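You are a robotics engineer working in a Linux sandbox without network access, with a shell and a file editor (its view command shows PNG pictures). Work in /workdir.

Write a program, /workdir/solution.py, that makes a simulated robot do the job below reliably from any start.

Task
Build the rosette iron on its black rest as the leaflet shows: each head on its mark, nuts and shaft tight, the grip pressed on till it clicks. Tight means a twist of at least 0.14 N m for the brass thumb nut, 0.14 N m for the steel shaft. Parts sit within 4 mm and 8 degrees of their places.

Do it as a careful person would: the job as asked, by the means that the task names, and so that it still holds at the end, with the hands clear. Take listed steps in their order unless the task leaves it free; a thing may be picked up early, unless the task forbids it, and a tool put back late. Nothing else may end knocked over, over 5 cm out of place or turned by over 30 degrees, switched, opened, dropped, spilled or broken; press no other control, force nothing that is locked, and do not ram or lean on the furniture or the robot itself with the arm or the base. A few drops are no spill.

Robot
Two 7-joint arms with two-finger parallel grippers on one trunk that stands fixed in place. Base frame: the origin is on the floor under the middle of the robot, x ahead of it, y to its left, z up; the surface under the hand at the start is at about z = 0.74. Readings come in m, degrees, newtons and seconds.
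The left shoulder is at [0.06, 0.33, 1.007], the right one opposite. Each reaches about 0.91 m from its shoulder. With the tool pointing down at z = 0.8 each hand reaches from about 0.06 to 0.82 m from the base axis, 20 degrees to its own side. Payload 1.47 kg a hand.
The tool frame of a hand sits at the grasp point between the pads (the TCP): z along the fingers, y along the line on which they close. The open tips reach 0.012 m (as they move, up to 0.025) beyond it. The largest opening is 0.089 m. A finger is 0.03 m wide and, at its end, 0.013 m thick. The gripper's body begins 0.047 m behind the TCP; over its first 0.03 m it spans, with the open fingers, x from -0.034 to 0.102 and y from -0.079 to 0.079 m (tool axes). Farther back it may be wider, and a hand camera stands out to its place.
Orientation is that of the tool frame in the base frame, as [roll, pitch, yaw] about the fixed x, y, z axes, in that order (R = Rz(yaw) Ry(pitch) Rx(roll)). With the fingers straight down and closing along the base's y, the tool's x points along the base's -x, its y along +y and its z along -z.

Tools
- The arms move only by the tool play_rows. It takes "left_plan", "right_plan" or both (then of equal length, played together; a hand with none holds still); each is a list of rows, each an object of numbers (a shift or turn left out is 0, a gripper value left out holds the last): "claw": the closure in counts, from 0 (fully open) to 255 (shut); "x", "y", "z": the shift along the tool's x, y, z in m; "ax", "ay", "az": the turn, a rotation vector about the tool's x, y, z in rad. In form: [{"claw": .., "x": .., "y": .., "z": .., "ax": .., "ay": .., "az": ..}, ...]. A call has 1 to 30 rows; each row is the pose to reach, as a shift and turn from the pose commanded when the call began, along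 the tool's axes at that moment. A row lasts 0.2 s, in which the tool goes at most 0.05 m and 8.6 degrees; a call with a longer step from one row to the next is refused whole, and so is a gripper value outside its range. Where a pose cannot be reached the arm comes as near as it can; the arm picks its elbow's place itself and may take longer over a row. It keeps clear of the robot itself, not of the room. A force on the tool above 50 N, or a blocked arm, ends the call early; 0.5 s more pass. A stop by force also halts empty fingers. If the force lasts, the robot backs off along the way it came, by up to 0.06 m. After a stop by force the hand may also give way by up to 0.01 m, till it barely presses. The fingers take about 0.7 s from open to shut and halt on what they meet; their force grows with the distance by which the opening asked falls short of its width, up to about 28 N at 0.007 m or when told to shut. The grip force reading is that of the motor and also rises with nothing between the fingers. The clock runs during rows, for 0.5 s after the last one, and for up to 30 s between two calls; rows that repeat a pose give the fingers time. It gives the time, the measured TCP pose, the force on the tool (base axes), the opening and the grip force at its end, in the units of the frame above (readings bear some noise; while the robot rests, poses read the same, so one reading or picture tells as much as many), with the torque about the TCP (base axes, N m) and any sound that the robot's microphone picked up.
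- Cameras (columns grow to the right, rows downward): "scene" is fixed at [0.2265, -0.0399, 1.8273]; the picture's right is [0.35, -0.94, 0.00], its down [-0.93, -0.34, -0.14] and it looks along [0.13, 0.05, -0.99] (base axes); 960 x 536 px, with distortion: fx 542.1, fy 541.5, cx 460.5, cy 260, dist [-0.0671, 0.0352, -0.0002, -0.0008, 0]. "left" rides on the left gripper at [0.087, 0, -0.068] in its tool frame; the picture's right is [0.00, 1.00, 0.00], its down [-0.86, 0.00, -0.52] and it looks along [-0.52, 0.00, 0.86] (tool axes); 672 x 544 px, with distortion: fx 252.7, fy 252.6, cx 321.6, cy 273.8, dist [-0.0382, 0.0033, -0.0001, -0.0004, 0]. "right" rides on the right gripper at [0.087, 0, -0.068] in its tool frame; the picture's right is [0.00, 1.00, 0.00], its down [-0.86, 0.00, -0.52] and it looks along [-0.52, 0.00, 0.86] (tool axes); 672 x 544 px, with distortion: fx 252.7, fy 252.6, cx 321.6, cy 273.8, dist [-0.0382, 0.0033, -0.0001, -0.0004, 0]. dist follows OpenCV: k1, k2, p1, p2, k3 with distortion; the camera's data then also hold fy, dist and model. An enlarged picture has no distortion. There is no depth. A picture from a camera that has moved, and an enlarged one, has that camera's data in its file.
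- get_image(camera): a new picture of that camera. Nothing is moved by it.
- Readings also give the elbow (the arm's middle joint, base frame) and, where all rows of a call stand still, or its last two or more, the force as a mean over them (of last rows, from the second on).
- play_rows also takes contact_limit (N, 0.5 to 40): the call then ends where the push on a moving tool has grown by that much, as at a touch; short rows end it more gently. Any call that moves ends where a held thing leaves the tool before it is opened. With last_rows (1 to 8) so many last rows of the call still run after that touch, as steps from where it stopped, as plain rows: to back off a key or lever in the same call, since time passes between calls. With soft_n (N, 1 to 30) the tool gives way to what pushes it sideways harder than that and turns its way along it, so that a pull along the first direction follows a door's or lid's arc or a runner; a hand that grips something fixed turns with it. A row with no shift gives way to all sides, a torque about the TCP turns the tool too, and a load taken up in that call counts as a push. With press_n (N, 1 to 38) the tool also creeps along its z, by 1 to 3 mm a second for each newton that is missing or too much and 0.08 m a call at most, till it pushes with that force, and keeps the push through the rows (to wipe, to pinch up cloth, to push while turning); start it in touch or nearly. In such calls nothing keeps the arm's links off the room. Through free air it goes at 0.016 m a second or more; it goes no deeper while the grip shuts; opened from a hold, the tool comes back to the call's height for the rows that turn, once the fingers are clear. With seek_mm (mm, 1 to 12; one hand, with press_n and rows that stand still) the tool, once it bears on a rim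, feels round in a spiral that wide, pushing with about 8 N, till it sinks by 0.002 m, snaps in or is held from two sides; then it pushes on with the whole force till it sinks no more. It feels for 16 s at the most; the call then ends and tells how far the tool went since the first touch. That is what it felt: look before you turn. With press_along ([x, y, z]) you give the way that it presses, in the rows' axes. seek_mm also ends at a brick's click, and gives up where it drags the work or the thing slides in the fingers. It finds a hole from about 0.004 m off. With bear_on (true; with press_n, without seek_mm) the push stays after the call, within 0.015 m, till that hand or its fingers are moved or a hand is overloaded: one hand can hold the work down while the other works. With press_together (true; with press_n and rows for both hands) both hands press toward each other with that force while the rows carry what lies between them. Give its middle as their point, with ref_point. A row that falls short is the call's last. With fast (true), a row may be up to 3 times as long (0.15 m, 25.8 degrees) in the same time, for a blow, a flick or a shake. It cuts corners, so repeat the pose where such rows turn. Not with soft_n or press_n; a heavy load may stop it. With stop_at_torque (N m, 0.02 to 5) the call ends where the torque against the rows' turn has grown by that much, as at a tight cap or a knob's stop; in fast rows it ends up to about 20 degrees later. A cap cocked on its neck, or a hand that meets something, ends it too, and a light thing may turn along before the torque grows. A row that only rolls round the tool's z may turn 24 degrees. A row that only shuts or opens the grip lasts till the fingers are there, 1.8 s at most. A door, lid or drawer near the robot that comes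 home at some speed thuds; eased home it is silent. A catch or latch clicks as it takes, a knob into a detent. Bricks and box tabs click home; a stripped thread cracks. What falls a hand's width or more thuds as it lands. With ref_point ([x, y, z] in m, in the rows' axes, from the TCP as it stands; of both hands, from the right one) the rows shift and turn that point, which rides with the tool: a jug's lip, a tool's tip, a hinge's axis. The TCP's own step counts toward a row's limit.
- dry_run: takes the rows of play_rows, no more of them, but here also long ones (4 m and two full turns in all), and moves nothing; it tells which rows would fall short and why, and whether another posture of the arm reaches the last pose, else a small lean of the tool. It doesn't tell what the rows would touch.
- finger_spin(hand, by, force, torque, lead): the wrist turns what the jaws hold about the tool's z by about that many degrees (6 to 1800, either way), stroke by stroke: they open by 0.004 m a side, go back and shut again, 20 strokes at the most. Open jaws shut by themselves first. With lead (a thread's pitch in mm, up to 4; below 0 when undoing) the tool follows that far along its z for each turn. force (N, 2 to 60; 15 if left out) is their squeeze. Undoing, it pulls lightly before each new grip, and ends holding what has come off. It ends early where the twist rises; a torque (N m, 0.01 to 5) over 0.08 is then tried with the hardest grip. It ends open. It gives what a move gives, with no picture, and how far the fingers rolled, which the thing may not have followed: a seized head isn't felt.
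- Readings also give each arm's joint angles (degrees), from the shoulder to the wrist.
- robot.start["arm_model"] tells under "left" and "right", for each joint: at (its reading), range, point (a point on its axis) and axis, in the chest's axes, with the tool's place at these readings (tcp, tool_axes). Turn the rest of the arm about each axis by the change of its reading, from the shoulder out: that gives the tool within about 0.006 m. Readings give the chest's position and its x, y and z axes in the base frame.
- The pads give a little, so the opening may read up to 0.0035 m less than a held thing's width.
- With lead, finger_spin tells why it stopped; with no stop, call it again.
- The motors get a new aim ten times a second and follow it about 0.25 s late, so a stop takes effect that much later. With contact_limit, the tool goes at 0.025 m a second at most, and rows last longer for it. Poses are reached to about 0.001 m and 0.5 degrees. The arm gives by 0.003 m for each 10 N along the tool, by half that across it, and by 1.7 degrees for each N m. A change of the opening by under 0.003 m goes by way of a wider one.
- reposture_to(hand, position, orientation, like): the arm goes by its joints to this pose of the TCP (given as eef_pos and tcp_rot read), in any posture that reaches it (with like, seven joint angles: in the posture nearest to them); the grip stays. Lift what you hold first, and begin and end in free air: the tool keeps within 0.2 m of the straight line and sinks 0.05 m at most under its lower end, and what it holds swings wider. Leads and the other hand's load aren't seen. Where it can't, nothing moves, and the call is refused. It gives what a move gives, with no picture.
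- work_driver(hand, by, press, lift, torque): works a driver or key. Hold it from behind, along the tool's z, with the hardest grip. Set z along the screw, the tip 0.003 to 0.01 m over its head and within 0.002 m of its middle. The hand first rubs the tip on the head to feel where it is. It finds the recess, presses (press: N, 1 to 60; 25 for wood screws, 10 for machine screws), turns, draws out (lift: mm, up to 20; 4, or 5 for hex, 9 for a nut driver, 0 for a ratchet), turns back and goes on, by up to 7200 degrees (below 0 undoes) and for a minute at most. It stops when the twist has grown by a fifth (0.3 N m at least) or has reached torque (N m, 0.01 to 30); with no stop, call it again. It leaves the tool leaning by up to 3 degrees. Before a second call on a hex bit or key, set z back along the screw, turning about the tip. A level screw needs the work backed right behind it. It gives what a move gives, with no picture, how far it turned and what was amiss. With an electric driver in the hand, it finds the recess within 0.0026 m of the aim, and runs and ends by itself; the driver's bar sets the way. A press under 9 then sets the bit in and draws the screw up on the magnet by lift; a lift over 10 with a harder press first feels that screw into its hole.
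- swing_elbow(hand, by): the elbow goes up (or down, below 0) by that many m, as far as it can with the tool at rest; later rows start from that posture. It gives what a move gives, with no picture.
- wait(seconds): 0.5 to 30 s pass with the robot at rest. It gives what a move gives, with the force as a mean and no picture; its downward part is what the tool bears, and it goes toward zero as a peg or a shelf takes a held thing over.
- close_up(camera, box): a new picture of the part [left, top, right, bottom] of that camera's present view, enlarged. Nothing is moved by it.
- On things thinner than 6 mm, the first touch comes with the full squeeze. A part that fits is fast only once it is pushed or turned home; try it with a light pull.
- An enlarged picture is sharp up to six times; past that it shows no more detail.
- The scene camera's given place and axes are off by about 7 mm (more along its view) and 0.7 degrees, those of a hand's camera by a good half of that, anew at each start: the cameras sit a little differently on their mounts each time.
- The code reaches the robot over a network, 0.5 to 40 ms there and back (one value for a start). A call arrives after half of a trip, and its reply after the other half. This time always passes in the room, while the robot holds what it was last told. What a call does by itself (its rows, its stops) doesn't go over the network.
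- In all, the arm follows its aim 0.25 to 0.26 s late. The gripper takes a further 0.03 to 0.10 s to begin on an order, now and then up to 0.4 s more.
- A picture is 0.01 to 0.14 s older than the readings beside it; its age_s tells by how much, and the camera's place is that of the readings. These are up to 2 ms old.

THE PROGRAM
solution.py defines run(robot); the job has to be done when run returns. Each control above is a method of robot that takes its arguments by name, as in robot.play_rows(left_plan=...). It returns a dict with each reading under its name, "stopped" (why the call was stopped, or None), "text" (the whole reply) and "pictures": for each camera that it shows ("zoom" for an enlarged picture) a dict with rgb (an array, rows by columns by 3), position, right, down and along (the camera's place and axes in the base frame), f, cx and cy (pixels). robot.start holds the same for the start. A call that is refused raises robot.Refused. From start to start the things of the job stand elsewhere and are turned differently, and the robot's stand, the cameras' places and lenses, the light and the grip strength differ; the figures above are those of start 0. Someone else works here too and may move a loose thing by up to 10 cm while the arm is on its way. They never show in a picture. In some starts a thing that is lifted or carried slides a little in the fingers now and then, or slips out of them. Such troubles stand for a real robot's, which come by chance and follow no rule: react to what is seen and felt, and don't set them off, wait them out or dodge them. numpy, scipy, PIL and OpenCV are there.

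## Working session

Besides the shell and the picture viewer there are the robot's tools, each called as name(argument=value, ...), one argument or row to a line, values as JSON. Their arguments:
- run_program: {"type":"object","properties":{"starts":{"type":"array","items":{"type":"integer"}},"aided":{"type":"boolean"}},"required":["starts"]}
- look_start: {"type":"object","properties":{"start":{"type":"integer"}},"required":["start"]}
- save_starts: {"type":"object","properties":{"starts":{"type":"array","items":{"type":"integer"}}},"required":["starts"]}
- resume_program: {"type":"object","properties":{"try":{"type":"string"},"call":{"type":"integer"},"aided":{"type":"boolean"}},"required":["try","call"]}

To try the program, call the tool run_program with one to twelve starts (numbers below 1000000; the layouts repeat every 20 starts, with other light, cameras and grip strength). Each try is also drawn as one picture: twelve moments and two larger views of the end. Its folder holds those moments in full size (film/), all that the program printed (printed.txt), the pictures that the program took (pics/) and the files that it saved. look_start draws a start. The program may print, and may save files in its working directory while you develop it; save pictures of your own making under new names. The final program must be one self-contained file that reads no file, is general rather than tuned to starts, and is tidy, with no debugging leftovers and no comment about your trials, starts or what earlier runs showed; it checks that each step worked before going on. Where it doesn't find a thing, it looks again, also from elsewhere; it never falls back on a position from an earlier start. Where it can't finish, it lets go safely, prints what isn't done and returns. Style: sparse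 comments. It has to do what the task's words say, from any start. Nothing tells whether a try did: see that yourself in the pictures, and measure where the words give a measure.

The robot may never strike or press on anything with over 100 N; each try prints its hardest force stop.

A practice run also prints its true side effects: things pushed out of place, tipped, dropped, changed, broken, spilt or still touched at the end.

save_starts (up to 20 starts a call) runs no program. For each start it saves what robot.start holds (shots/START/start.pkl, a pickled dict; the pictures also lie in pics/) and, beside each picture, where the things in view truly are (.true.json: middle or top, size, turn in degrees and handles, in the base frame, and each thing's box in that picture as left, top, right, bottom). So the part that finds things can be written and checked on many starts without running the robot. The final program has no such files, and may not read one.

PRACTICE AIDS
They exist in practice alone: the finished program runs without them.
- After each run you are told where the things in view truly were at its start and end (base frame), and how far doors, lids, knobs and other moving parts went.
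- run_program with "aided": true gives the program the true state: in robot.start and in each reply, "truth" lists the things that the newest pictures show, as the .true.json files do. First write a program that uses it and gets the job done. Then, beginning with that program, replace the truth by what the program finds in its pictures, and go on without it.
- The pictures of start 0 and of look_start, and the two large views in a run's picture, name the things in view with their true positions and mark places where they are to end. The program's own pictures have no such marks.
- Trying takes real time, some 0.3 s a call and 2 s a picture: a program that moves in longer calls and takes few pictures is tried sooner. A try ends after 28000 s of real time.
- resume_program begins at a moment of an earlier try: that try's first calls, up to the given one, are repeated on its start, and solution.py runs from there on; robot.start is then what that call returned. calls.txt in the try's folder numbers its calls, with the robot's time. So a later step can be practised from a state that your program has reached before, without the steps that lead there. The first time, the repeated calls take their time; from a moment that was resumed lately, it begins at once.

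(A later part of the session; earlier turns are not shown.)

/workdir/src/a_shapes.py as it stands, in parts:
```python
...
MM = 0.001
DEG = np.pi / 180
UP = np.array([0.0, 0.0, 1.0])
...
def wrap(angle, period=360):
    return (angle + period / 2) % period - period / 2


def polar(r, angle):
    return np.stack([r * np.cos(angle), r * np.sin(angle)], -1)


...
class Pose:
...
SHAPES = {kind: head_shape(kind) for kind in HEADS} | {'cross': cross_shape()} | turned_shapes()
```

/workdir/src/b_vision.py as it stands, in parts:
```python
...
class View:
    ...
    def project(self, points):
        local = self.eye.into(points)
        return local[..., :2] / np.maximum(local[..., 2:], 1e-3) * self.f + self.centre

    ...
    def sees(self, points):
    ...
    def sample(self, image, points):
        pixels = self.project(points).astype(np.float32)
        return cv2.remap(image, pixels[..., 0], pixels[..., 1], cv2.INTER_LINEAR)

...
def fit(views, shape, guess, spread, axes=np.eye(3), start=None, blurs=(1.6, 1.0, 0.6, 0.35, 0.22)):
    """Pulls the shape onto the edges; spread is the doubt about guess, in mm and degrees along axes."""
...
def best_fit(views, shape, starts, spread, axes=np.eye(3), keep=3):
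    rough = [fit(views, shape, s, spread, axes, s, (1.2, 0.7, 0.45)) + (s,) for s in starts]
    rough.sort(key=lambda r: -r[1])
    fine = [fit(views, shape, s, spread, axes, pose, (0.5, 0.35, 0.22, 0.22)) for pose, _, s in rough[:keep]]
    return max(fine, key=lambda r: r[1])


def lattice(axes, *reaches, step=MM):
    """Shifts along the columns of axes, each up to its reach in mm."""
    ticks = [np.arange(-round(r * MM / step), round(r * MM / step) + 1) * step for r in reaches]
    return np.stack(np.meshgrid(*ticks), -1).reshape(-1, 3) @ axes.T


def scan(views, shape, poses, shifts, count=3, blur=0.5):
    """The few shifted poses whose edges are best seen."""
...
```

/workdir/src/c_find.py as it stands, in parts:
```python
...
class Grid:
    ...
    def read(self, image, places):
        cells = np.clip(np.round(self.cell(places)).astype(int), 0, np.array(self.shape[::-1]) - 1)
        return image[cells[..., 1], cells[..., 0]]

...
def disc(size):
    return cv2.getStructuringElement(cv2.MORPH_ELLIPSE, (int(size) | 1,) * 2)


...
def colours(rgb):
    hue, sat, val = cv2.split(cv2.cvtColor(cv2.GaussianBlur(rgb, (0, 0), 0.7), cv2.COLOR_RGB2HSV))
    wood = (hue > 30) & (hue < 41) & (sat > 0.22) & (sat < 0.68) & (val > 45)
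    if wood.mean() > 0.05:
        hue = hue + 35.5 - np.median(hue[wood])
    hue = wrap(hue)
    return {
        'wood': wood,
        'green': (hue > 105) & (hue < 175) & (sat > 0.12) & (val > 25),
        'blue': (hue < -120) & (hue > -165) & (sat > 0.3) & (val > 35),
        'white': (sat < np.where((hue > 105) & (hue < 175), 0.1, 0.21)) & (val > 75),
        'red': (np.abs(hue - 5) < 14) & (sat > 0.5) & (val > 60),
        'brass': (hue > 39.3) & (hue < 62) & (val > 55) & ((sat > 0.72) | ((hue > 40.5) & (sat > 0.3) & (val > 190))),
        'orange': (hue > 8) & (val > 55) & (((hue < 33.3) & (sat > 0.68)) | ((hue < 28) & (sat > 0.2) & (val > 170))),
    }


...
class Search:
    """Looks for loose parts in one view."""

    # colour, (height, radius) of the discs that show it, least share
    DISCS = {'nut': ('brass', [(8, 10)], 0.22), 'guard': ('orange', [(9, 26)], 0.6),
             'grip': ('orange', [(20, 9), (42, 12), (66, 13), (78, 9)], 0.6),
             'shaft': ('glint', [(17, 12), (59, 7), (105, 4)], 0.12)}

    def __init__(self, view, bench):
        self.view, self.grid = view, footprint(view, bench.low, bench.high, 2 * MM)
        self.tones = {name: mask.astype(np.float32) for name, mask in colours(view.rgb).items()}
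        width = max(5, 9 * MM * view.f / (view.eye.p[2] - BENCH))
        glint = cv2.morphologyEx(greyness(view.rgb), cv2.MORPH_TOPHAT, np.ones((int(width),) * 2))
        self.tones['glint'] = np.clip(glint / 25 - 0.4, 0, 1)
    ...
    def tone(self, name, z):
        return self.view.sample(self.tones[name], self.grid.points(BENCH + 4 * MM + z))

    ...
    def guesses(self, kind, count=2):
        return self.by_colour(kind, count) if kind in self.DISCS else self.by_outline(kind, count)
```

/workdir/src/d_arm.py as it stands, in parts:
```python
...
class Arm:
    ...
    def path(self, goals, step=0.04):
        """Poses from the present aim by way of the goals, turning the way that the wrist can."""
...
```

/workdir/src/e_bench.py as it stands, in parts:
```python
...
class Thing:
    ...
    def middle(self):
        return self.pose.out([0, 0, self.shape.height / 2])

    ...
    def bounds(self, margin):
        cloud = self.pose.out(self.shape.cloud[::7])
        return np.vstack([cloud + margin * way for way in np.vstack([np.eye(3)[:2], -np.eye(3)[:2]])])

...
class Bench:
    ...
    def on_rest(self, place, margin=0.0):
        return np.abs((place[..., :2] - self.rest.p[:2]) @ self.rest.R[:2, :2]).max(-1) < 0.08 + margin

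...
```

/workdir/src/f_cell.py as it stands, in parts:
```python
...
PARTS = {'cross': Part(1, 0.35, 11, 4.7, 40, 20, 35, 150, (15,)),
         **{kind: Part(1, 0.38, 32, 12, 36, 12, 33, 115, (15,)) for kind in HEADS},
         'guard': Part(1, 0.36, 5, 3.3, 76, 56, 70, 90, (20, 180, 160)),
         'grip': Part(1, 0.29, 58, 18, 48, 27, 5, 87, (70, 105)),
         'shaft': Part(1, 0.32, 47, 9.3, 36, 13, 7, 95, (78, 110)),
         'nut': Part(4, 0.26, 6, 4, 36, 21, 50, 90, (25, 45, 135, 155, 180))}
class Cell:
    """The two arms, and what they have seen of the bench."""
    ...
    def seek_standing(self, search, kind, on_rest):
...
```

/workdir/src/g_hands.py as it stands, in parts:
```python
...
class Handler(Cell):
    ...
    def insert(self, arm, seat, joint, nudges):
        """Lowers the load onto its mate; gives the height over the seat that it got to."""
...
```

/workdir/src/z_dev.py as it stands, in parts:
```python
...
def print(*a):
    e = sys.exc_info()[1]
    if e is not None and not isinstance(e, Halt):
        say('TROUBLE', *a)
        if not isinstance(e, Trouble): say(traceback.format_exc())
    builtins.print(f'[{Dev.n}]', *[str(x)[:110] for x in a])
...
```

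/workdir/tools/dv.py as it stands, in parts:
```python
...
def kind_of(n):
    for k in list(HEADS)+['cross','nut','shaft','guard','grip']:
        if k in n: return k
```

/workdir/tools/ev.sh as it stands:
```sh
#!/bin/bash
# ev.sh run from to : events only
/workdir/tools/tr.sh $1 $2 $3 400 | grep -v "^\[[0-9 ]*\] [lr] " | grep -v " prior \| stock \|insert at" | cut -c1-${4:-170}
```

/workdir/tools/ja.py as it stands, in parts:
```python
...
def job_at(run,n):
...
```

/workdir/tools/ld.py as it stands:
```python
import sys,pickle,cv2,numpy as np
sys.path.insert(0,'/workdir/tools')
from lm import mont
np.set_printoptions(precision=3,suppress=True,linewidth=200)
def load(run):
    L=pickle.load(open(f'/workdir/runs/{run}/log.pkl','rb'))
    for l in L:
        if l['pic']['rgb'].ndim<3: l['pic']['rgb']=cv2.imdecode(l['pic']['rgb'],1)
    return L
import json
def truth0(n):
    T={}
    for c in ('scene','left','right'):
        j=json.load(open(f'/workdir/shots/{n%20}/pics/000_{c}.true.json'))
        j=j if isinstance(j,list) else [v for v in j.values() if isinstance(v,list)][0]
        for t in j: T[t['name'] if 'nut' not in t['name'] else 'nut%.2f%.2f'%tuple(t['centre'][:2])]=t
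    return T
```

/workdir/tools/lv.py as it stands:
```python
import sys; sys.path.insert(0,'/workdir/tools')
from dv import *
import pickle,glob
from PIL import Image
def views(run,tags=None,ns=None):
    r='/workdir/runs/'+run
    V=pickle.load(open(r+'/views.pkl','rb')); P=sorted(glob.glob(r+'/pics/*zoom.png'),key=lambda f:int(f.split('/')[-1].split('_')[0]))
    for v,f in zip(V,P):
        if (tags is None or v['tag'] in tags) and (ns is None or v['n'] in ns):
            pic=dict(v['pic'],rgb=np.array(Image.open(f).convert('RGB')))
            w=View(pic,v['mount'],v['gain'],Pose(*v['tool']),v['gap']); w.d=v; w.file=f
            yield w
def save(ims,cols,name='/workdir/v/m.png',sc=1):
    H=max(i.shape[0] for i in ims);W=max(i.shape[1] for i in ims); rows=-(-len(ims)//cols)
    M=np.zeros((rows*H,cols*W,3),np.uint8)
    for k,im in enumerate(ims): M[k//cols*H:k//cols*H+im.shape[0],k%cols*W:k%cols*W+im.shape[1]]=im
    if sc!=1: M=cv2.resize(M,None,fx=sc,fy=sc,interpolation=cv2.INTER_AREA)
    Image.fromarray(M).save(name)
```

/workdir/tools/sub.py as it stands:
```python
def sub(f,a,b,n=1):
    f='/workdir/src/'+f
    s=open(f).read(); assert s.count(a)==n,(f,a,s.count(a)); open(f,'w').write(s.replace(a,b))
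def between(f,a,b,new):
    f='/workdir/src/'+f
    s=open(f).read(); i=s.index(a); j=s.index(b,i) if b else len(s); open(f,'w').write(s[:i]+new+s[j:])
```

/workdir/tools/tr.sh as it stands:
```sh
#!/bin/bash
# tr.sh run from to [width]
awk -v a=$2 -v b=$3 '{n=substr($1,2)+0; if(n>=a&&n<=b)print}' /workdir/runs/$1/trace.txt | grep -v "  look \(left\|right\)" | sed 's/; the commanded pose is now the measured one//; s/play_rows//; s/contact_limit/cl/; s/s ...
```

```bash
cd /workdir && tools/ev.sh 018_start25 60 110 200; grep -v "^\[[0-9 ]*\]  *[lr] " runs/018_start46/trace.txt | awk '{n=substr($1,2)+0; if(n>=445&&n<=530)print}' | grep -v "  look" | cut -c1-220; grep "stock" runs/018_start46/trace.txt | head -12 | grep -o "^\[[0-9]*\|grip [^,]*" | tr '\n' ' '
```

```text
[60 93] measure flower [362.5 538.7 738.6] yaw 47.0 tilt 0.0 score 0.58 ERR [-0.5 -0.3 -1.4] tyaw 0.0 ttilt 0
[63 99] picked left flower [ 0.8 -0. 45.1] yaw -119.9 tilt 180.0 lean 0
[65 104] hold flower [ 1.6 -0.3 44.7] yaw -120.0 tilt 179.8 score 1.22 ERR [-0.6 -0.2 -1.6] tyaw 0.1 ttilt 0
[67 110] inserted flower -0.4
[69 113] released flower [439.8 180.5 748. ] yaw -0.0 tilt 0.2 lean 0
[70 113] sits True flower [-0.4 0.9 0. ] yaw -0.0 tilt 0.4 ERR [-0.9 -0.2 -0.6] tyaw 0.1 ttilt 0
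[70 113] DONE flower cpu 26
[70 113] STEP place wheel
[75 120] measure wheel [578.2 404.2 738.9] yaw 43.7 tilt 0.0 score 0.65 ERR [-0.8 0.2 -1.1] tyaw 0.3 ttilt 0
[79 128] picked left wheel [ 0.1 -0.2 45.6] yaw -134.9 tilt 180.0 lean 0
[83 134] hold wheel [ 0.7 -0.3 45.6] yaw -135.0 tilt 179.8 score 1.34 ERR [-0.2 -0.6 -1.6] tyaw 0.1 ttilt 0
[87 143] inserted wheel 1.5
[89 145] released wheel [440.6 99.5 749.9] yaw -0.1 tilt 0.2 lean 0
[90 145] sits False wheel [ 0.5 -0.1 1.2] yaw -0.5 tilt 2.6 ERR [-0.5 -0.4 -0.4] tyaw -0.4 ttilt 3
[90 145] TROUBLE the wheel head on its mark: the wheel does not sit in its place
[90 145] STEP place wheel
[95 153] measure wheel [440.4 100.5 749. ] yaw -0.6 tilt 2.8 score 0.69 ERR [-0.1 -0. -1.1] tyaw -0.4 ttilt 3
[95 153] sits False wheel [1. 0.3 0.6] yaw -0.5 tilt 2.8 ERR [-0.1 -0. -1.1] tyaw -0.4 ttilt 3
[104 170] measure wheel [440. 100.7 750. ] yaw -0.4 tilt 2.5 score 0.73 ERR [-0.4 0.5 -0.1] tyaw -0.6 ttilt 3
[107 176] picked right wheel [-1.4 0. 43.2] yaw 45.1 tilt 180.0 lean 2
[446 943]   stock None 0 guard 0.518 -0.391 t2 1.71
[448 946]   measure guard [ 517.9 -391.4  740. ] yaw 0.8 tilt 0.0 score 0.65 ERR [-1.1 -0.4  0. ] tyaw -0.0 ttilt 0
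[451 956]   picked right guard [-0.6 -0.3 23. ] yaw 75.1 tilt 180.0 lean 0
[453 960]   prior [-0.6 -0.3 23. ] yaw 75.1 tilt 180.0
[453 960]   hold guard [ 0.2  0.2 23.3] yaw 75.0 tilt 179.9 score 1.30 ERR [-0.  -0.6 -0.7] tyaw -0.0 ttilt 0
[453 960]   locate shaft True [399.3 -11.5 812.9] yaw -0.0 tilt 0.0 score 0.27 ERR [-0.7 -0.5 -0.1] tyaw 0.0 ttilt 0
[453 960]   insert at [399.4 -11.5 860.9] yaw 45.0 tilt 0.0
[456 971]   inserted guard -0.2
[458 974]   released guard [399.4 -11.2 860.7] yaw 45.2 tilt 0.3 lean 0
[459 974]   sits True guard [-0.4 -0.2  0.1] yaw 0.2 tilt 0.1 ERR [-0.8  0.   0. ] tyaw -0.0 ttilt 0
[459 974] DONE guard cpu 124
[459 974] STEP place grip
[462 981]   stock grip 4 
[462 981]   LOST grip truth [([0.431, 0.143, 0.787], 0)] known []
[464 993]   stock grip 4 
[464 993]   LOST grip truth [([0.431, 0.143, 0.787], 0)] known []
[466 1004]   stock grip 3 
[466 1004]   LOST grip truth [([0.431, 0.143, 0.787], 0)] known []
[468 1013]   stock grip 4 
[468 1013]   LOST grip truth [([0.431, 0.143, 0.787], 0)] known []
[470 1025]   stock grip 2 
[470 1025]   LOST grip truth [([0.431, 0.143, 0.787], 0)] known []
[472 1031]   stock grip 4 
[472 1031]   LOST grip truth [([0.431, 0.143, 0.787], 0)] known []
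[474 1041]   stock grip 0 
[474 1041]   LOST grip truth [([0.431, 0.143, 0.787], 0)] known []
[476 1046]   stock grip 0 grip 0.519 -0.480 t100 1.13
[476 1046]   LOST grip truth [([0.431, 0.143, 0.787], 0)] known [([0.519, -0.522, 0.767], 100, np.float64(1.13))]
[478 1058]   stock None 0 
[480 1060]   stock grip 0 grip 0.518 -0.557 t72 1.01
[480 1060]   LOST grip truth [([0.431, 0.143, 0.787], 0)] known [([0.517, -0.517, 0.767], 72, np.float64(1.01))]
[480 1060] TROUBLE the grip on the shaft: the grip is not where it was
[480 1060] STEP place grip
[482 1073]   stock None 0 grip 0.518 -0.557 t72 1.01
[485 1080]   measure grip [ 518.5 -554.5  745.3] yaw 87.9 tilt 73.6 score 0.19 ERR [  86.4 -657.2  -29.9] tyaw -0.0 ttilt 0
[487 1082]   stock grip 4 
[487 1082]   LOST grip truth [([0.431, 0.143, 0.787], 0)] known []
[489 1093]   stock grip 4 
[489 1093]   LOST grip truth [([0.431, 0.143, 0.787], 0)] known []
[491 1102]   stock grip 4 
[491 1102]   LOST grip truth [([0.431, 0.143, 0.787], 0)] known []
[491 1102] TROUBLE the grip on the shaft: the grip is not where it was
[491 1102] STEP place grip
[493 1114]   stock grip 4 
[493 1114]   LOST grip truth [([0.431, 0.143, 0.787], 0)] known []
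[496 1126]   stock grip 4 
[496 1126]   LOST grip truth [([0.431, 0.143, 0.787], 0)] known []
[498 1137]   stock grip 3 
[498 1137]   LOST grip truth [([0.431, 0.143, 0.787], 0)] known []
[500 1145]   stock grip 4 
[500 1145]   LOST grip truth [([0.431, 0.143, 0.787], 0)] known []
[502 1154]   stock grip 1 
[502 1154]   LOST grip truth [([0.431, 0.143, 0.787], 0)] known []
[504 1157]   stock grip 2 
[504 1157]   LOST grip truth [([0.431, 0.143, 0.787], 0)] known []
[506 1165]   stock grip 0 
[506 1165]   LOST grip truth [([0.431, 0.143, 0.787], 0)] known []
[508 1170]   stock grip 4 
[508 1170]   LOST grip truth [([0.431, 0.143, 0.787], 0)] known []
[510 1179]   stock grip 0 grip 0.347 -0.481 t98 1.17
[510 1179]   LOST grip truth [([0.431, 0.143, 0.787], 0)] known [([0.345, -0.523, 0.77], 98, np.float64(1.17))]
[512 1190]   stock None 0 
[514 1192]   stock grip 0 grip 0.303 -0.492 t101 1.15
[514 1192]   LOST grip truth [([0.431, 0.143, 0.787], 0)] known [([0.344, -0.493, 0.757], 101, np.float64(1.15))]
[514 1192] TROUBLE the grip on the shaft: the grip is not where it was
[514 1192] STEP place grip
[516 1205]   stock None 0 grip 0.303 -0.490 t101 1.02
[519 1211]   measure grip [ 300.6 -486.3  748.9] yaw 179.8 tilt 105.6 score 0.21 ERR [ -89.9 -629.5  -49.4] tyaw -0.0 ttilt 0
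[521 1213]   stock grip 0 grip 0.324 -0.476 t86 1.14
[521 1213]   LOST grip truth [([0.431, 0.143, 0.787], 0)] known [([0.324, -0.518, 0.754], 86, np.float64(1.14))]
[521 1213] TROUBLE the grip on the shaft: the grip is not where it was
[521 1213] STEP place grip
[523 1225]   stock None 0 
[525 1227]   stock grip 4 
[525 1227]   LOST grip truth [([0.431, 0.143, 0.787], 0)] known []
[527 1237]   stock grip 4 
[527 1237]   LOST grip truth [([0.431, 0.143, 0.787], 0)] known []
[529 1248]   stock grip 3 
[529 1248]   LOST grip truth [([0.431, 0.143, 0.787], 0)] known []
[529 1248] TROUBLE the grip on the shaft: the grip is not where it was
[529 1248] STEP place grip
[20 [22 [24 [26 [41 [43 [45 [47 [49 [63 [77 [91 
```

```bash
cd /workdir && cat tools/dv.py tools/t_det.py; cat > /tmp/t2.py <<'E'
import sys; sys.path.insert(0,'/workdir/tools')
from ja import *
j=job_at('018_start46',50)
ims=[]
for w in views('018_start46',['look_over']):
    c=np.array([0.431,0.143,0.787])
    P=Pose([0.431,0.143,0.745])
    if w.sees(Thing('grip',P).bounds(0)).mean()>0.9:
        s=Search(w,j.bench)
        g=s.guesses('grip',4)
        st=scan([w],SHAPES['grip'],[P],lattice(np.eye(3),7,7,0),2)
        pose,sc=best_fit([w],SHAPES['grip'],st,(6,6,3,5,5,6),keep=1)
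        print(w.d['n'],[x.p[:2].round(3).tolist() for x in g],round(sc,2),pose.p.round(3),round(pose.tilt))
        if len(ims)<6:
            u=w.project(c).astype(int); im=w.picture['rgb']; r=110
            im=np.pad(im,((r,r),(r,r),(0,0)))[u[1]:u[1]+2*r,u[0]:u[0]+2*r]
            m=np.pad(s.tones['orange'],r)[u[1]:u[1]+2*r,u[0]:u[0]+2*r]
            ims.append(np.vstack([im,np.uint8(np.dstack([m]*3)*255)]))
save(ims,6)
E
python3 /tmp/t2.py
```

```text
import sys; sys.path.insert(0,'/workdir/tools')
from ld import *
import glob
for f in sorted(glob.glob('/workdir/src/[a-y]_*.py')): exec(compile(open(f).read(),f,'exec'))
def overlay(view,items,sc=1,crop=None):
    im=cv2.resize(view.picture['rgb'],None,fx=sc,fy=sc,interpolation=cv2.INTER_CUBIC).copy()
    for shape,pose in items:
        P,N,S=edge_profiles(view,shape,pose,np.linspace(-1,1,5)*0.3e-3)
        for uv,s in zip((view.project(P)+0.5)*sc-0.5,S.max(1) if len(P) else []):
            cv2.circle(im,tuple(np.round(uv*16).astype(int)),14,(0,255,255) if s>0.3 else (255,0,255),-1,cv2.LINE_AA,4)
    if crop:
        shape,pose=items[0]; u,v=(view.project(pose.out([0,0,shape.height/3]))*sc).astype(int); c=crop//2
        im=cv2.copyMakeBorder(im,c*2,c*2,c*2,c*2,0); u=int(np.clip(u,-c,672*sc+c-1)); v=int(np.clip(v,-c,544*sc+c-1)); im=im[v+c:v+3*c,u+c:u+3*c]
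    return im
def kind_of(n):
    for k in list(HEADS)+['cross','nut','shaft','guard','grip']:
        if k in n: return k
import sys,time; sys.path.insert(0,'/workdir/tools')
from dv import *
CAL=pickle.load(open('/workdir/cal10.pkl','rb'))
from collections import defaultdict
good=defaultdict(list); bad=defaultdict(list); miss=[]; tt=defaultdict(float); ims=[]; fims=[]; fl=[]; gs=[]
def share(S,g): return float(S.grid.read(cv2.filter2D(S.tone('brass',0.008),-1,disc(10)/disc(10).sum()),g.p))
for r in (20,23,25,29,38,39):
    L=load(f'010_start{r}'); rest=CAL[r,'right'][2]
    for i,l in enumerate(L):
        if l['tag']!='survey': continue
        h=l['h']
        if (r,h) not in CAL: continue
        pass; m,gain,_=CAL.get((r,h),(np.zeros(6),wood_balance(l['pic']['rgb']),0))
        v=View(l['pic'],m,gain); t0=time.time(); S=Search(v,rest[:2]+[-0.22,-0.5],rest[:2]+[0.36,0.5]); tt['init']+=time.time()-t0
        items=[]
        for k in SHAPES:
            t0=time.time(); G=S.guesses(k,{'shaft':4,'nut':6,'grip':5}.get(k,2)); tt[k]+=time.time()-t0
            T=[t for t in l['truth'] if kind_of(t['name'])==k]; hit=set()
            for g in G:
                if np.abs(g.p-rest)[:2].max()<0.08: continue
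                t0=time.time(); p,s=best_fit([v],SHAPES[k],scan([v],SHAPES[k],[g],lattice(np.eye(3),6,6,0),2),(6,6,3,5,5,6),keep=1); tt['fit']+=time.time()-t0
                c=p.out([0,0,SHAPES[k].height/2])
                d=[np.linalg.norm(c[:2]-t['centre'][:2]) for t in T]
                if d and min(d)<0.009: good[k].append(round(float(s),2)); hit.add(int(np.argmin(d)))
                else:
                    bad[k].append(round(float(s),2))
                    if k=='nutx': u,w=v.project(g.p).astype(int); fims.append(cv2.copyMakeBorder(l['pic']['rgb'],90,90,90,90,0)[w+40:w+140,u+40:u+140]); fl.append('%.2f %.2f'%(s,share(S,g)))
                if k=='shaft' and d and min(d)<0.009 and s<0.3: fims.append(overlay(v,[(SHAPES[k],g),(SHAPES[k],p)],3,400)); fl.append(r)
                if k=='nut' and d and min(d)<0.009: gs.append(round(share(S,g),2))
            for j,t in enumerate(T):
                c=np.array(t['centre']); uv=v.project(c)
                if j not in hit and (uv>45).all() and (uv<v.size-45).all():
                    miss.append((r,i,k,t['tilt'])); u,w=uv.astype(int); ims.append(cv2.copyMakeBorder(l['pic']['rgb'],90,90,90,90,0)[w:w+180,u:u+180])
for k in SHAPES: print(k,'good',sorted(good[k]),'\n    bad',sorted(bad[k])[::-1][:10],len(bad[k]))
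print(miss); print({k:round(x/48,2) for k,x in tt.items()})
if ims: mont(ims,'/workdir/v/a.png',6,1.5,miss)

print(sorted(gs)[:15]); fims and mont(fims,'/workdir/v/b.png',4,1,fl)41 [] 0.43 [0.43  0.142 0.749] 1
43 [] 0.39 [0.431 0.142 0.748] 1
49 [] 0.44 [0.431 0.141 0.749] 0
77 [] 0.41 [0.428 0.139 0.747] 4
```

View /workdir/v/m.png

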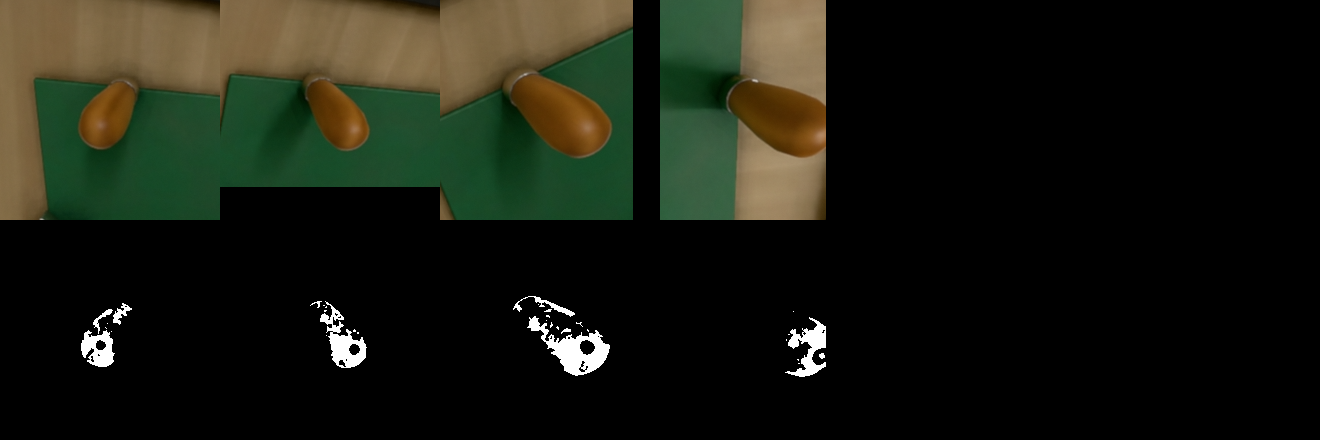

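```bash
cd /workdir && ls runs | grep -c . ; ls -d runs/01[1-8]* | tr '\n' ' '; cat > tools/t_col.py <<'E'
import sys; sys.path.insert(0,'/workdir/tools')
from lv import *
import os
D={k:[] for k in ('grip','guard','nut','wood')}
runs=[os.path.basename(r) for r in sorted(glob.glob('/workdir/runs/01[3478]_*')) if os.path.exists(r+'/views.pkl')]
for run in runs:
  for w in views(run,['look_over','survey','look_at']):
    rgb=w.rgb
    hue, sat, val = cv2.split(cv2.cvtColor(cv2.GaussianBlur(rgb, (0, 0), 0.7), cv2.COLOR_RGB2HSV))
    wood = (hue > 30) & (hue < 41) & (sat > 0.22) & (sat < 0.68) & (val > 45)
    if wood.mean() > 0.05: hue = hue + 35.5 - np.median(hue[wood])
    hsv=np.dstack([wrap(hue),sat,val]).astype(np.float32)
    for t in w.d['truth']:
        k=kind_of(t['name']); c=np.array(t['centre'])
        if k in('grip','guard','nut') and c[2]<0.8 and t['tilt']<20:
            if k=='grip': pts=c+lattice(np.eye(3),4,4,0,step=2*MM)[:,None]+np.arange(-0.02,0.035,0.005)[:,None]*UP
            elif k=='guard': pts=c+np.dstack([polar(np.arange(8,22,2)[:,None]*MM,np.arange(0,360,15)*DEG),np.full((7,24),0.005)])
            else: pts=c+lattice(np.eye(3),6,6,0,step=2*MM)[None]+0.004*UP
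            if w.sees(pts).all(): D[k].append((run,w.d['n'],w.sample(hsv,pts).reshape(-1,3)))
    m=(hue>20)&(hue<50)&(val>30); 
    for t in w.d['truth']:
        if kind_of(t['name']) or 'pin' in t['name'] or 'leaflet' in t['name']:
            b=np.int32(t['box']) if 'box' in t else None
            if b is not None: m[max(b[1]-3,0):b[3]+3,max(b[0]-3,0):b[2]+3]=False
    D['wood'].append((run,w.d['n'],hsv[m][::97]))
pickle.dump(D,open('/tmp/col.pkl','wb'))
ims=[]
for k in D:
    X=np.vstack([d[2] for d in D[k]]); print(k,len(D[k]),len(X))
    H=np.histogram2d(X[:,1],X[:,0],[50,60],[[0,1],[5,65]])[0]
    im=cv2.applyColorMap(np.uint8(255*np.log1p(H)/np.log1p(H.max()))[::-1],cv2.COLORMAP_JET)[...,::-1]; im=cv2.resize(im,None,fx=8,fy=8,interpolation=0).copy()
    for h in range(10,65,10): cv2.line(im,((h-5)*8,0),((h-5)*8,400),(255,255,255),1); cv2.putText(im,str(h),((h-5)*8+2,395),0,0.4,(255,255,255))
    for s in (0.2,0.4,0.6,0.8): cv2.line(im,(0,int(400-400*s)),(480,int(400-400*s)),(255,255,255),1)
    cv2.putText(im,k,(5,20),0,0.7,(255,255,255),2); ims.append(im)
save(ims,2)
E
python3 tools/t_col.py
```

```text
42
runs/011_start38 runs/012_start22 runs/013_start21 runs/013_start22 runs/013_start23 runs/013_start26 runs/013_start29 runs/013_start33 runs/013_start34 runs/013_start39 runs/014_start40 runs/014_start41 runs/014_start43 runs/014_start44 runs/014_start46 runs/014_start47 runs/014_start48 runs/014_start50 runs/014_start53 runs/014_start54 runs/014_start58 runs/014_start59 runs/017_start25 runs/017_start29 runs/018_start25 runs/018_start33 runs/018_start40 runs/018_start46 Shell command timed out.
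Tool interaction exceeded 880.0 seconds.
```

View /workdir/v/m.png

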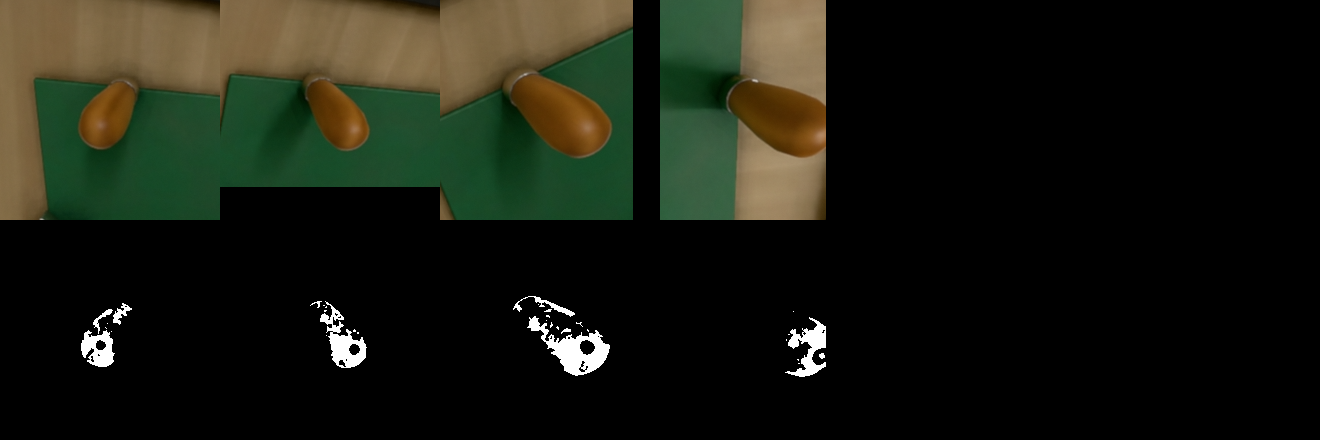

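```bash

```

```text
(no output)
```

```bash
cd /workdir; pkill -f t_col; sed -i 's/hsv\[m\]\[::97\])/hsv[m][::97].copy())/' tools/t_col.py && (ulimit -v 2500000; timeout 400 python3 tools/t_col.py)
```

```text
grip 233 69900
guard 171 28728
nut 577 28273
wood 1415 3549858
```

View /workdir/v/m.png

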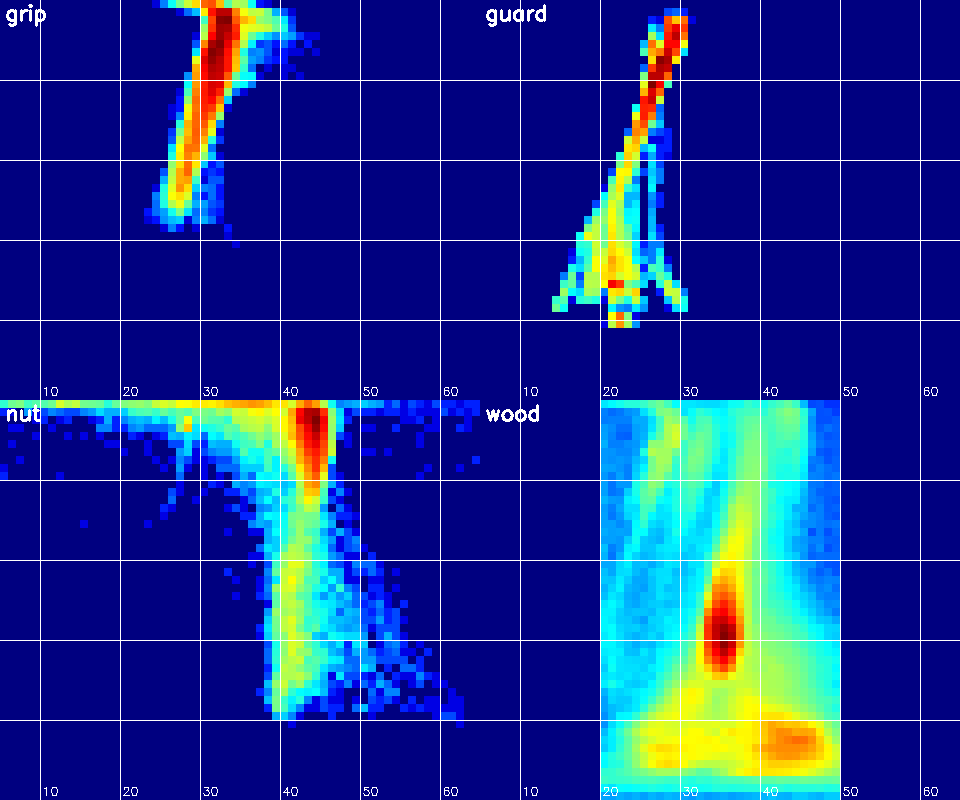

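```bash
cd /workdir && python3 - <<'E'
import sys; sys.path.insert(0,'tools')
from sub import *
sub('c_find.py', "'orange': (hue > 8) & (val > 55) & (((hue < 33.3) & (sat > 0.68)) | ((hue < 28) & (sat > 0.2) & (val > 170))),",
 "'orange': (hue > 8) & (val > 45) & (((hue < 21 + 18 * sat) & (sat > 0.5)) | ((hue < 28) & (sat > 0.2) & (val > 170))),")
sub('c_find.py', "[(20, 9), (42, 12), (66, 13), (78, 9)], 0.6)", "[(20, 9), (42, 12), (66, 13), (78, 9)], 0.45)")
E
cat > tools/t_det2.py <<'E'
import sys; sys.path.insert(0,'/workdir/tools')
from ja import *
import os
cv2.setNumThreads(1)
part=int(sys.argv[1]); kinds=sys.argv[2].split(',') if sys.argv[2]!='all' else list(PARTS); pat=sys.argv[3] if len(sys.argv)>3 else '01[478]'
runs=[os.path.basename(r) for r in sorted(glob.glob(f'/workdir/runs/{pat}_*')) if os.path.exists(r+'/views.pkl')][part::2]
out=[]
for run in runs:
    V=pickle.load(open(f'/workdir/runs/{run}/views.pkl','rb')); rest=Pose(*[v for v in V if v['rest']][-1]['rest'])
    for w in list(views(run,['look_over'],[v['n'] for v in V if v['tag']=='look_over'][:16])):
        c=Cell.__new__(Cell); c.bench=Bench(rest); s=Search(w,c.bench)
        for k in kinds:
            c.bench.loose=[]; c.seek_standing(s,k,False)
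            T=[t for t in w.d['truth'] if kind_of(t['name'])==k]
            for t in c.bench.loose:
                d=min([np.linalg.norm(t.middle[:2]-x['centre'][:2]) for x in T],default=1)
                out.append((k,'hit' if d<0.012 else 'false',round(float(t.score),2),run,w.d['n'],w.project(t.middle),w.file))
            for x in T:
                th=Thing(k,Pose(np.array(x['centre'])-UP*SHAPES[k].height/2))
                if w.sees(th.bounds(8*MM)).all() and not c.bench.on_rest(th.middle) and x['centre'][2]<0.802 and not any(np.linalg.norm(t.middle[:2]-x['centre'][:2])<0.012 for t in c.bench.loose):
                    out.append((k,'miss',x['tilt'],run,w.d['n'],w.project(th.middle),w.file))
pickle.dump(out,open(f'/tmp/det{part}.pkl','wb'))
E
cat > tools/t_det3.py <<'E'
import sys; sys.path.insert(0,'/workdir/tools')
from lv import *
O=sum((pickle.load(open(f'/tmp/det{p}.pkl','rb')) for p in (0,1)),[]); ims=[]
for k in PARTS:
    h=sorted(o[2] for o in O if o[:2]==(k,'hit'))
    if h: print(k,'hits',len(h),'low',h[:4],'median',h[len(h)//2],'| miss',sum(o[:2]==(k,'miss') for o in O),'| false',sorted(o[2] for o in O if o[:2]==(k,'false'))[::-1][:10],sum(o[:2]==(k,'false') for o in O))
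for o in O:
    if o[1]!='hit':
        u=np.clip(o[5],0,[671,543]).astype(int); im=np.pad(np.array(Image.open(o[6]).convert('RGB')),((70,70),(70,70),(0,0)))[u[1]:u[1]+140,u[0]:u[0]+140].copy()
        cv2.putText(im,f'{o[0]} {o[1]} {o[2]}',(2,12),0,0.42,(255,0,255),1); cv2.putText(im,f'{o[3][1:3]}_{o[3][9:]} {o[4]}',(2,134),0,0.42,(255,0,255),1); ims.append((o[0],o[1],im))
ims.sort(key=lambda x:x[:2]); print(len(ims))
if ims: save([i[2] for i in ims[::max(1,-(-len(ims)//80))]],10)
E
export OMP_NUM_THREADS=1 OPENBLAS_NUM_THREADS=1; (timeout 550 python3 tools/t_det2.py 0 all & timeout 550 python3 tools/t_det2.py 1 all; wait); python3 tools/t_det3.py
```

```text
cross hits 47 low [1.7, 1.72, 1.77, 1.77] median 2.04 | miss 3 | false [] 0
flower hits 51 low [1.34, 1.34, 1.35, 1.36] median 1.56 | miss 0 | false [] 0
wheel hits 42 low [1.39, 1.45, 1.49, 1.52] median 1.69 | miss 0 | false [] 0
star hits 62 low [1.15, 1.22, 1.25, 1.25] median 1.54 | miss 2 | false [] 0
heart hits 58 low [1.29, 1.32, 1.34, 1.35] median 1.62 | miss 0 | false [] 0
guard hits 41 low [1.08, 1.55, 1.61, 1.61] median 1.78 | miss 2 | false [] 0
grip hits 41 low [1.07, 1.08, 1.19, 1.21] median 1.51 | miss 0 | false [] 0
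shaft hits 31 low [1.08, 1.16, 1.2, 1.21] median 1.36 | miss 4 | false [1.04] 1
nut hits 198 low [1.65, 1.69, 1.8, 1.81] median 3.07 | miss 1 | false [3.7, 3.62, 3.55, 3.4, 3.1, 2.74, 2.66, 2.59, 2.46, 2.2] 20
33
```

View /workdir/v/m.png

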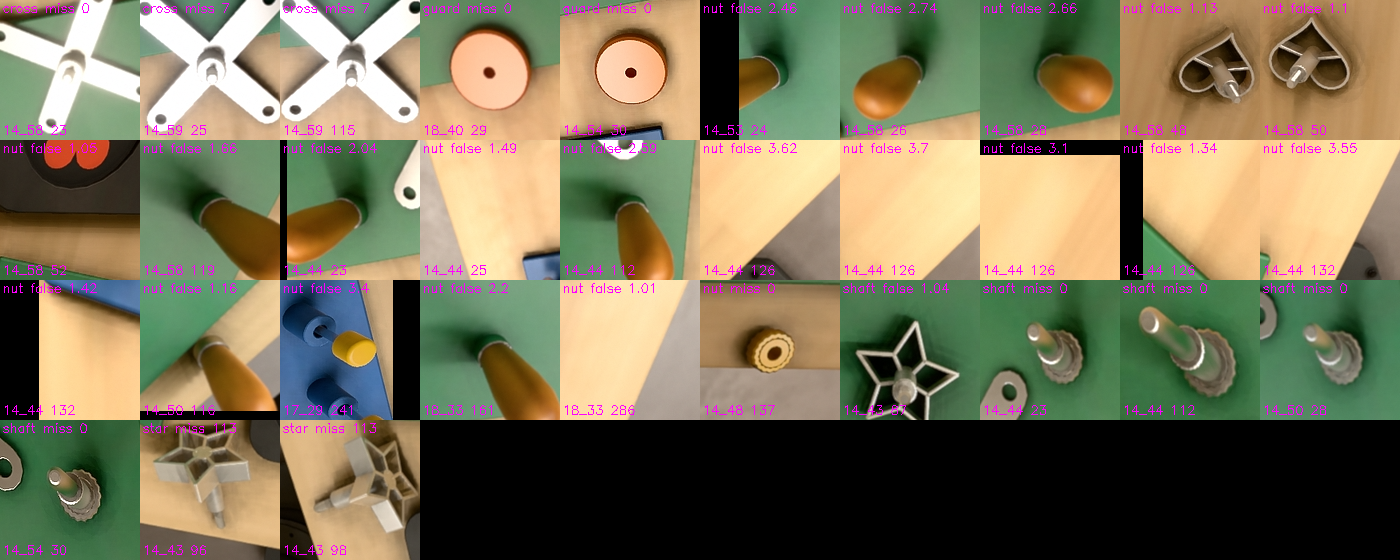

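```bash
cd /workdir && cat > /tmp/t3.py <<'E'
import sys; sys.path.insert(0,'/workdir/tools')
from ja import *
O=sum((pickle.load(open(f'/tmp/det{p}.pkl','rb')) for p in (0,1)),[])
for o in O:
    if o[1]=='miss' and o[0] in ('shaft','guard') :
        V=pickle.load(open(f'/workdir/runs/{o[3]}/views.pkl','rb')); rest=Pose(*[v for v in V if v['rest']][-1]['rest'])
        w=next(views(o[3],['look_over'],[o[4]])); s=Search(w,Bench(rest)); k=o[0]
        x=[t for t in w.d['truth'] if k in t['name']][0]; P=Pose(np.array(x['centre'])-UP*SHAPES[k].height/2)
        g=s.guesses(k,6); Q=Pose([*P.p[:2],0.744])
        st=scan([w],SHAPES[k],[Q],lattice(np.eye(3),7,7,0),2)
        pose,sc=best_fit([w],SHAPES[k],st,(6,6,3,5,5,6),keep=1)
        print(o[:5],[round(float(np.linalg.norm(a.p[:2]-P.p[:2]))*1e3) for a in g],round(sc,2),round(fit([w],SHAPES[k],P,(2,2,1,1,1,1))[1],2),'open',s.grid.read(s.open,P.p))
        if k=='guard':
            hue, sat, val = cv2.split(cv2.cvtColor(cv2.GaussianBlur(w.rgb, (0, 0), 0.7), cv2.COLOR_RGB2HSV)); wood = (hue > 30) & (hue < 41) & (sat > 0.22) & (sat < 0.68) & (val > 45)
            pts=P.out(np.c_[polar(0.017,np.arange(0,360,60)*DEG),np.full(6,0.01)])[None]
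            print(np.median(hue[wood]),w.sample(np.dstack([hue,sat,val]),pts)[0].round(2).tolist())
        else:
            print([ (round(float(np.prod([s.grid.read(cv2.filter2D(s.tone('glint',z*MM),-1,disc(r)/disc(r).sum()),P.p)])),2)) for z,r in s.DISCS['shaft'][1]])
E
timeout 200 python3 /tmp/t3.py
```

```text
('guard', 'miss', 0, '018_start40', 29) [] 0.57 0.57 open True
34.518852 [[28.979999542236328, 0.23999999463558197, 254.08999633789062], [27.440000534057617, 0.2800000011920929, 254.60000610351562], [26.399999618530273, 0.3199999928474426, 254.97999572753906], [27.100000381469727, 0.3100000023841858, 254.9199981689453], [27.649999618530273, 0.25999999046325684, 254.8699951171875], [29.18000030517578, 0.23000000417232513, 254.69000244140625]]
('shaft', 'miss', 0, '014_start44', 23) [84, 69, 23, 132, 1, 155] 0.43 0.43 open True
[0.12, 0.2, 0.21]
('shaft', 'miss', 0, '014_start44', 112) [88, 86, 35, 75, 139, 1] 0.41 0.41 open True
[0.14, 0.18, 0.16]
('shaft', 'miss', 0, '014_start50', 28) [] 0.42 0.42 open True
[0.06, 0.16, 0.15]
('guard', 'miss', 0, '014_start54', 30) [] 0.63 0.62 open True
35.608097 [[26.719999313354492, 0.41999998688697815, 254.77999877929688], [27.510000228881836, 0.36000001430511475, 254.82000732421875], [29.670000076293945, 0.2800000011920929, 254.82000732421875], [30.559999465942383, 0.25999999046325684, 254.97999572753906], [29.229999542236328, 0.2800000011920929, 254.74000549316406], [27.239999771118164, 0.3700000047683716, 254.3000030517578]]
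('shaft', 'miss', 0, '014_start54', 30) [102, 10, 77, 12, 177, 92] 0.36 0.35 open True
[0.29, 0.24, 0.25]
```

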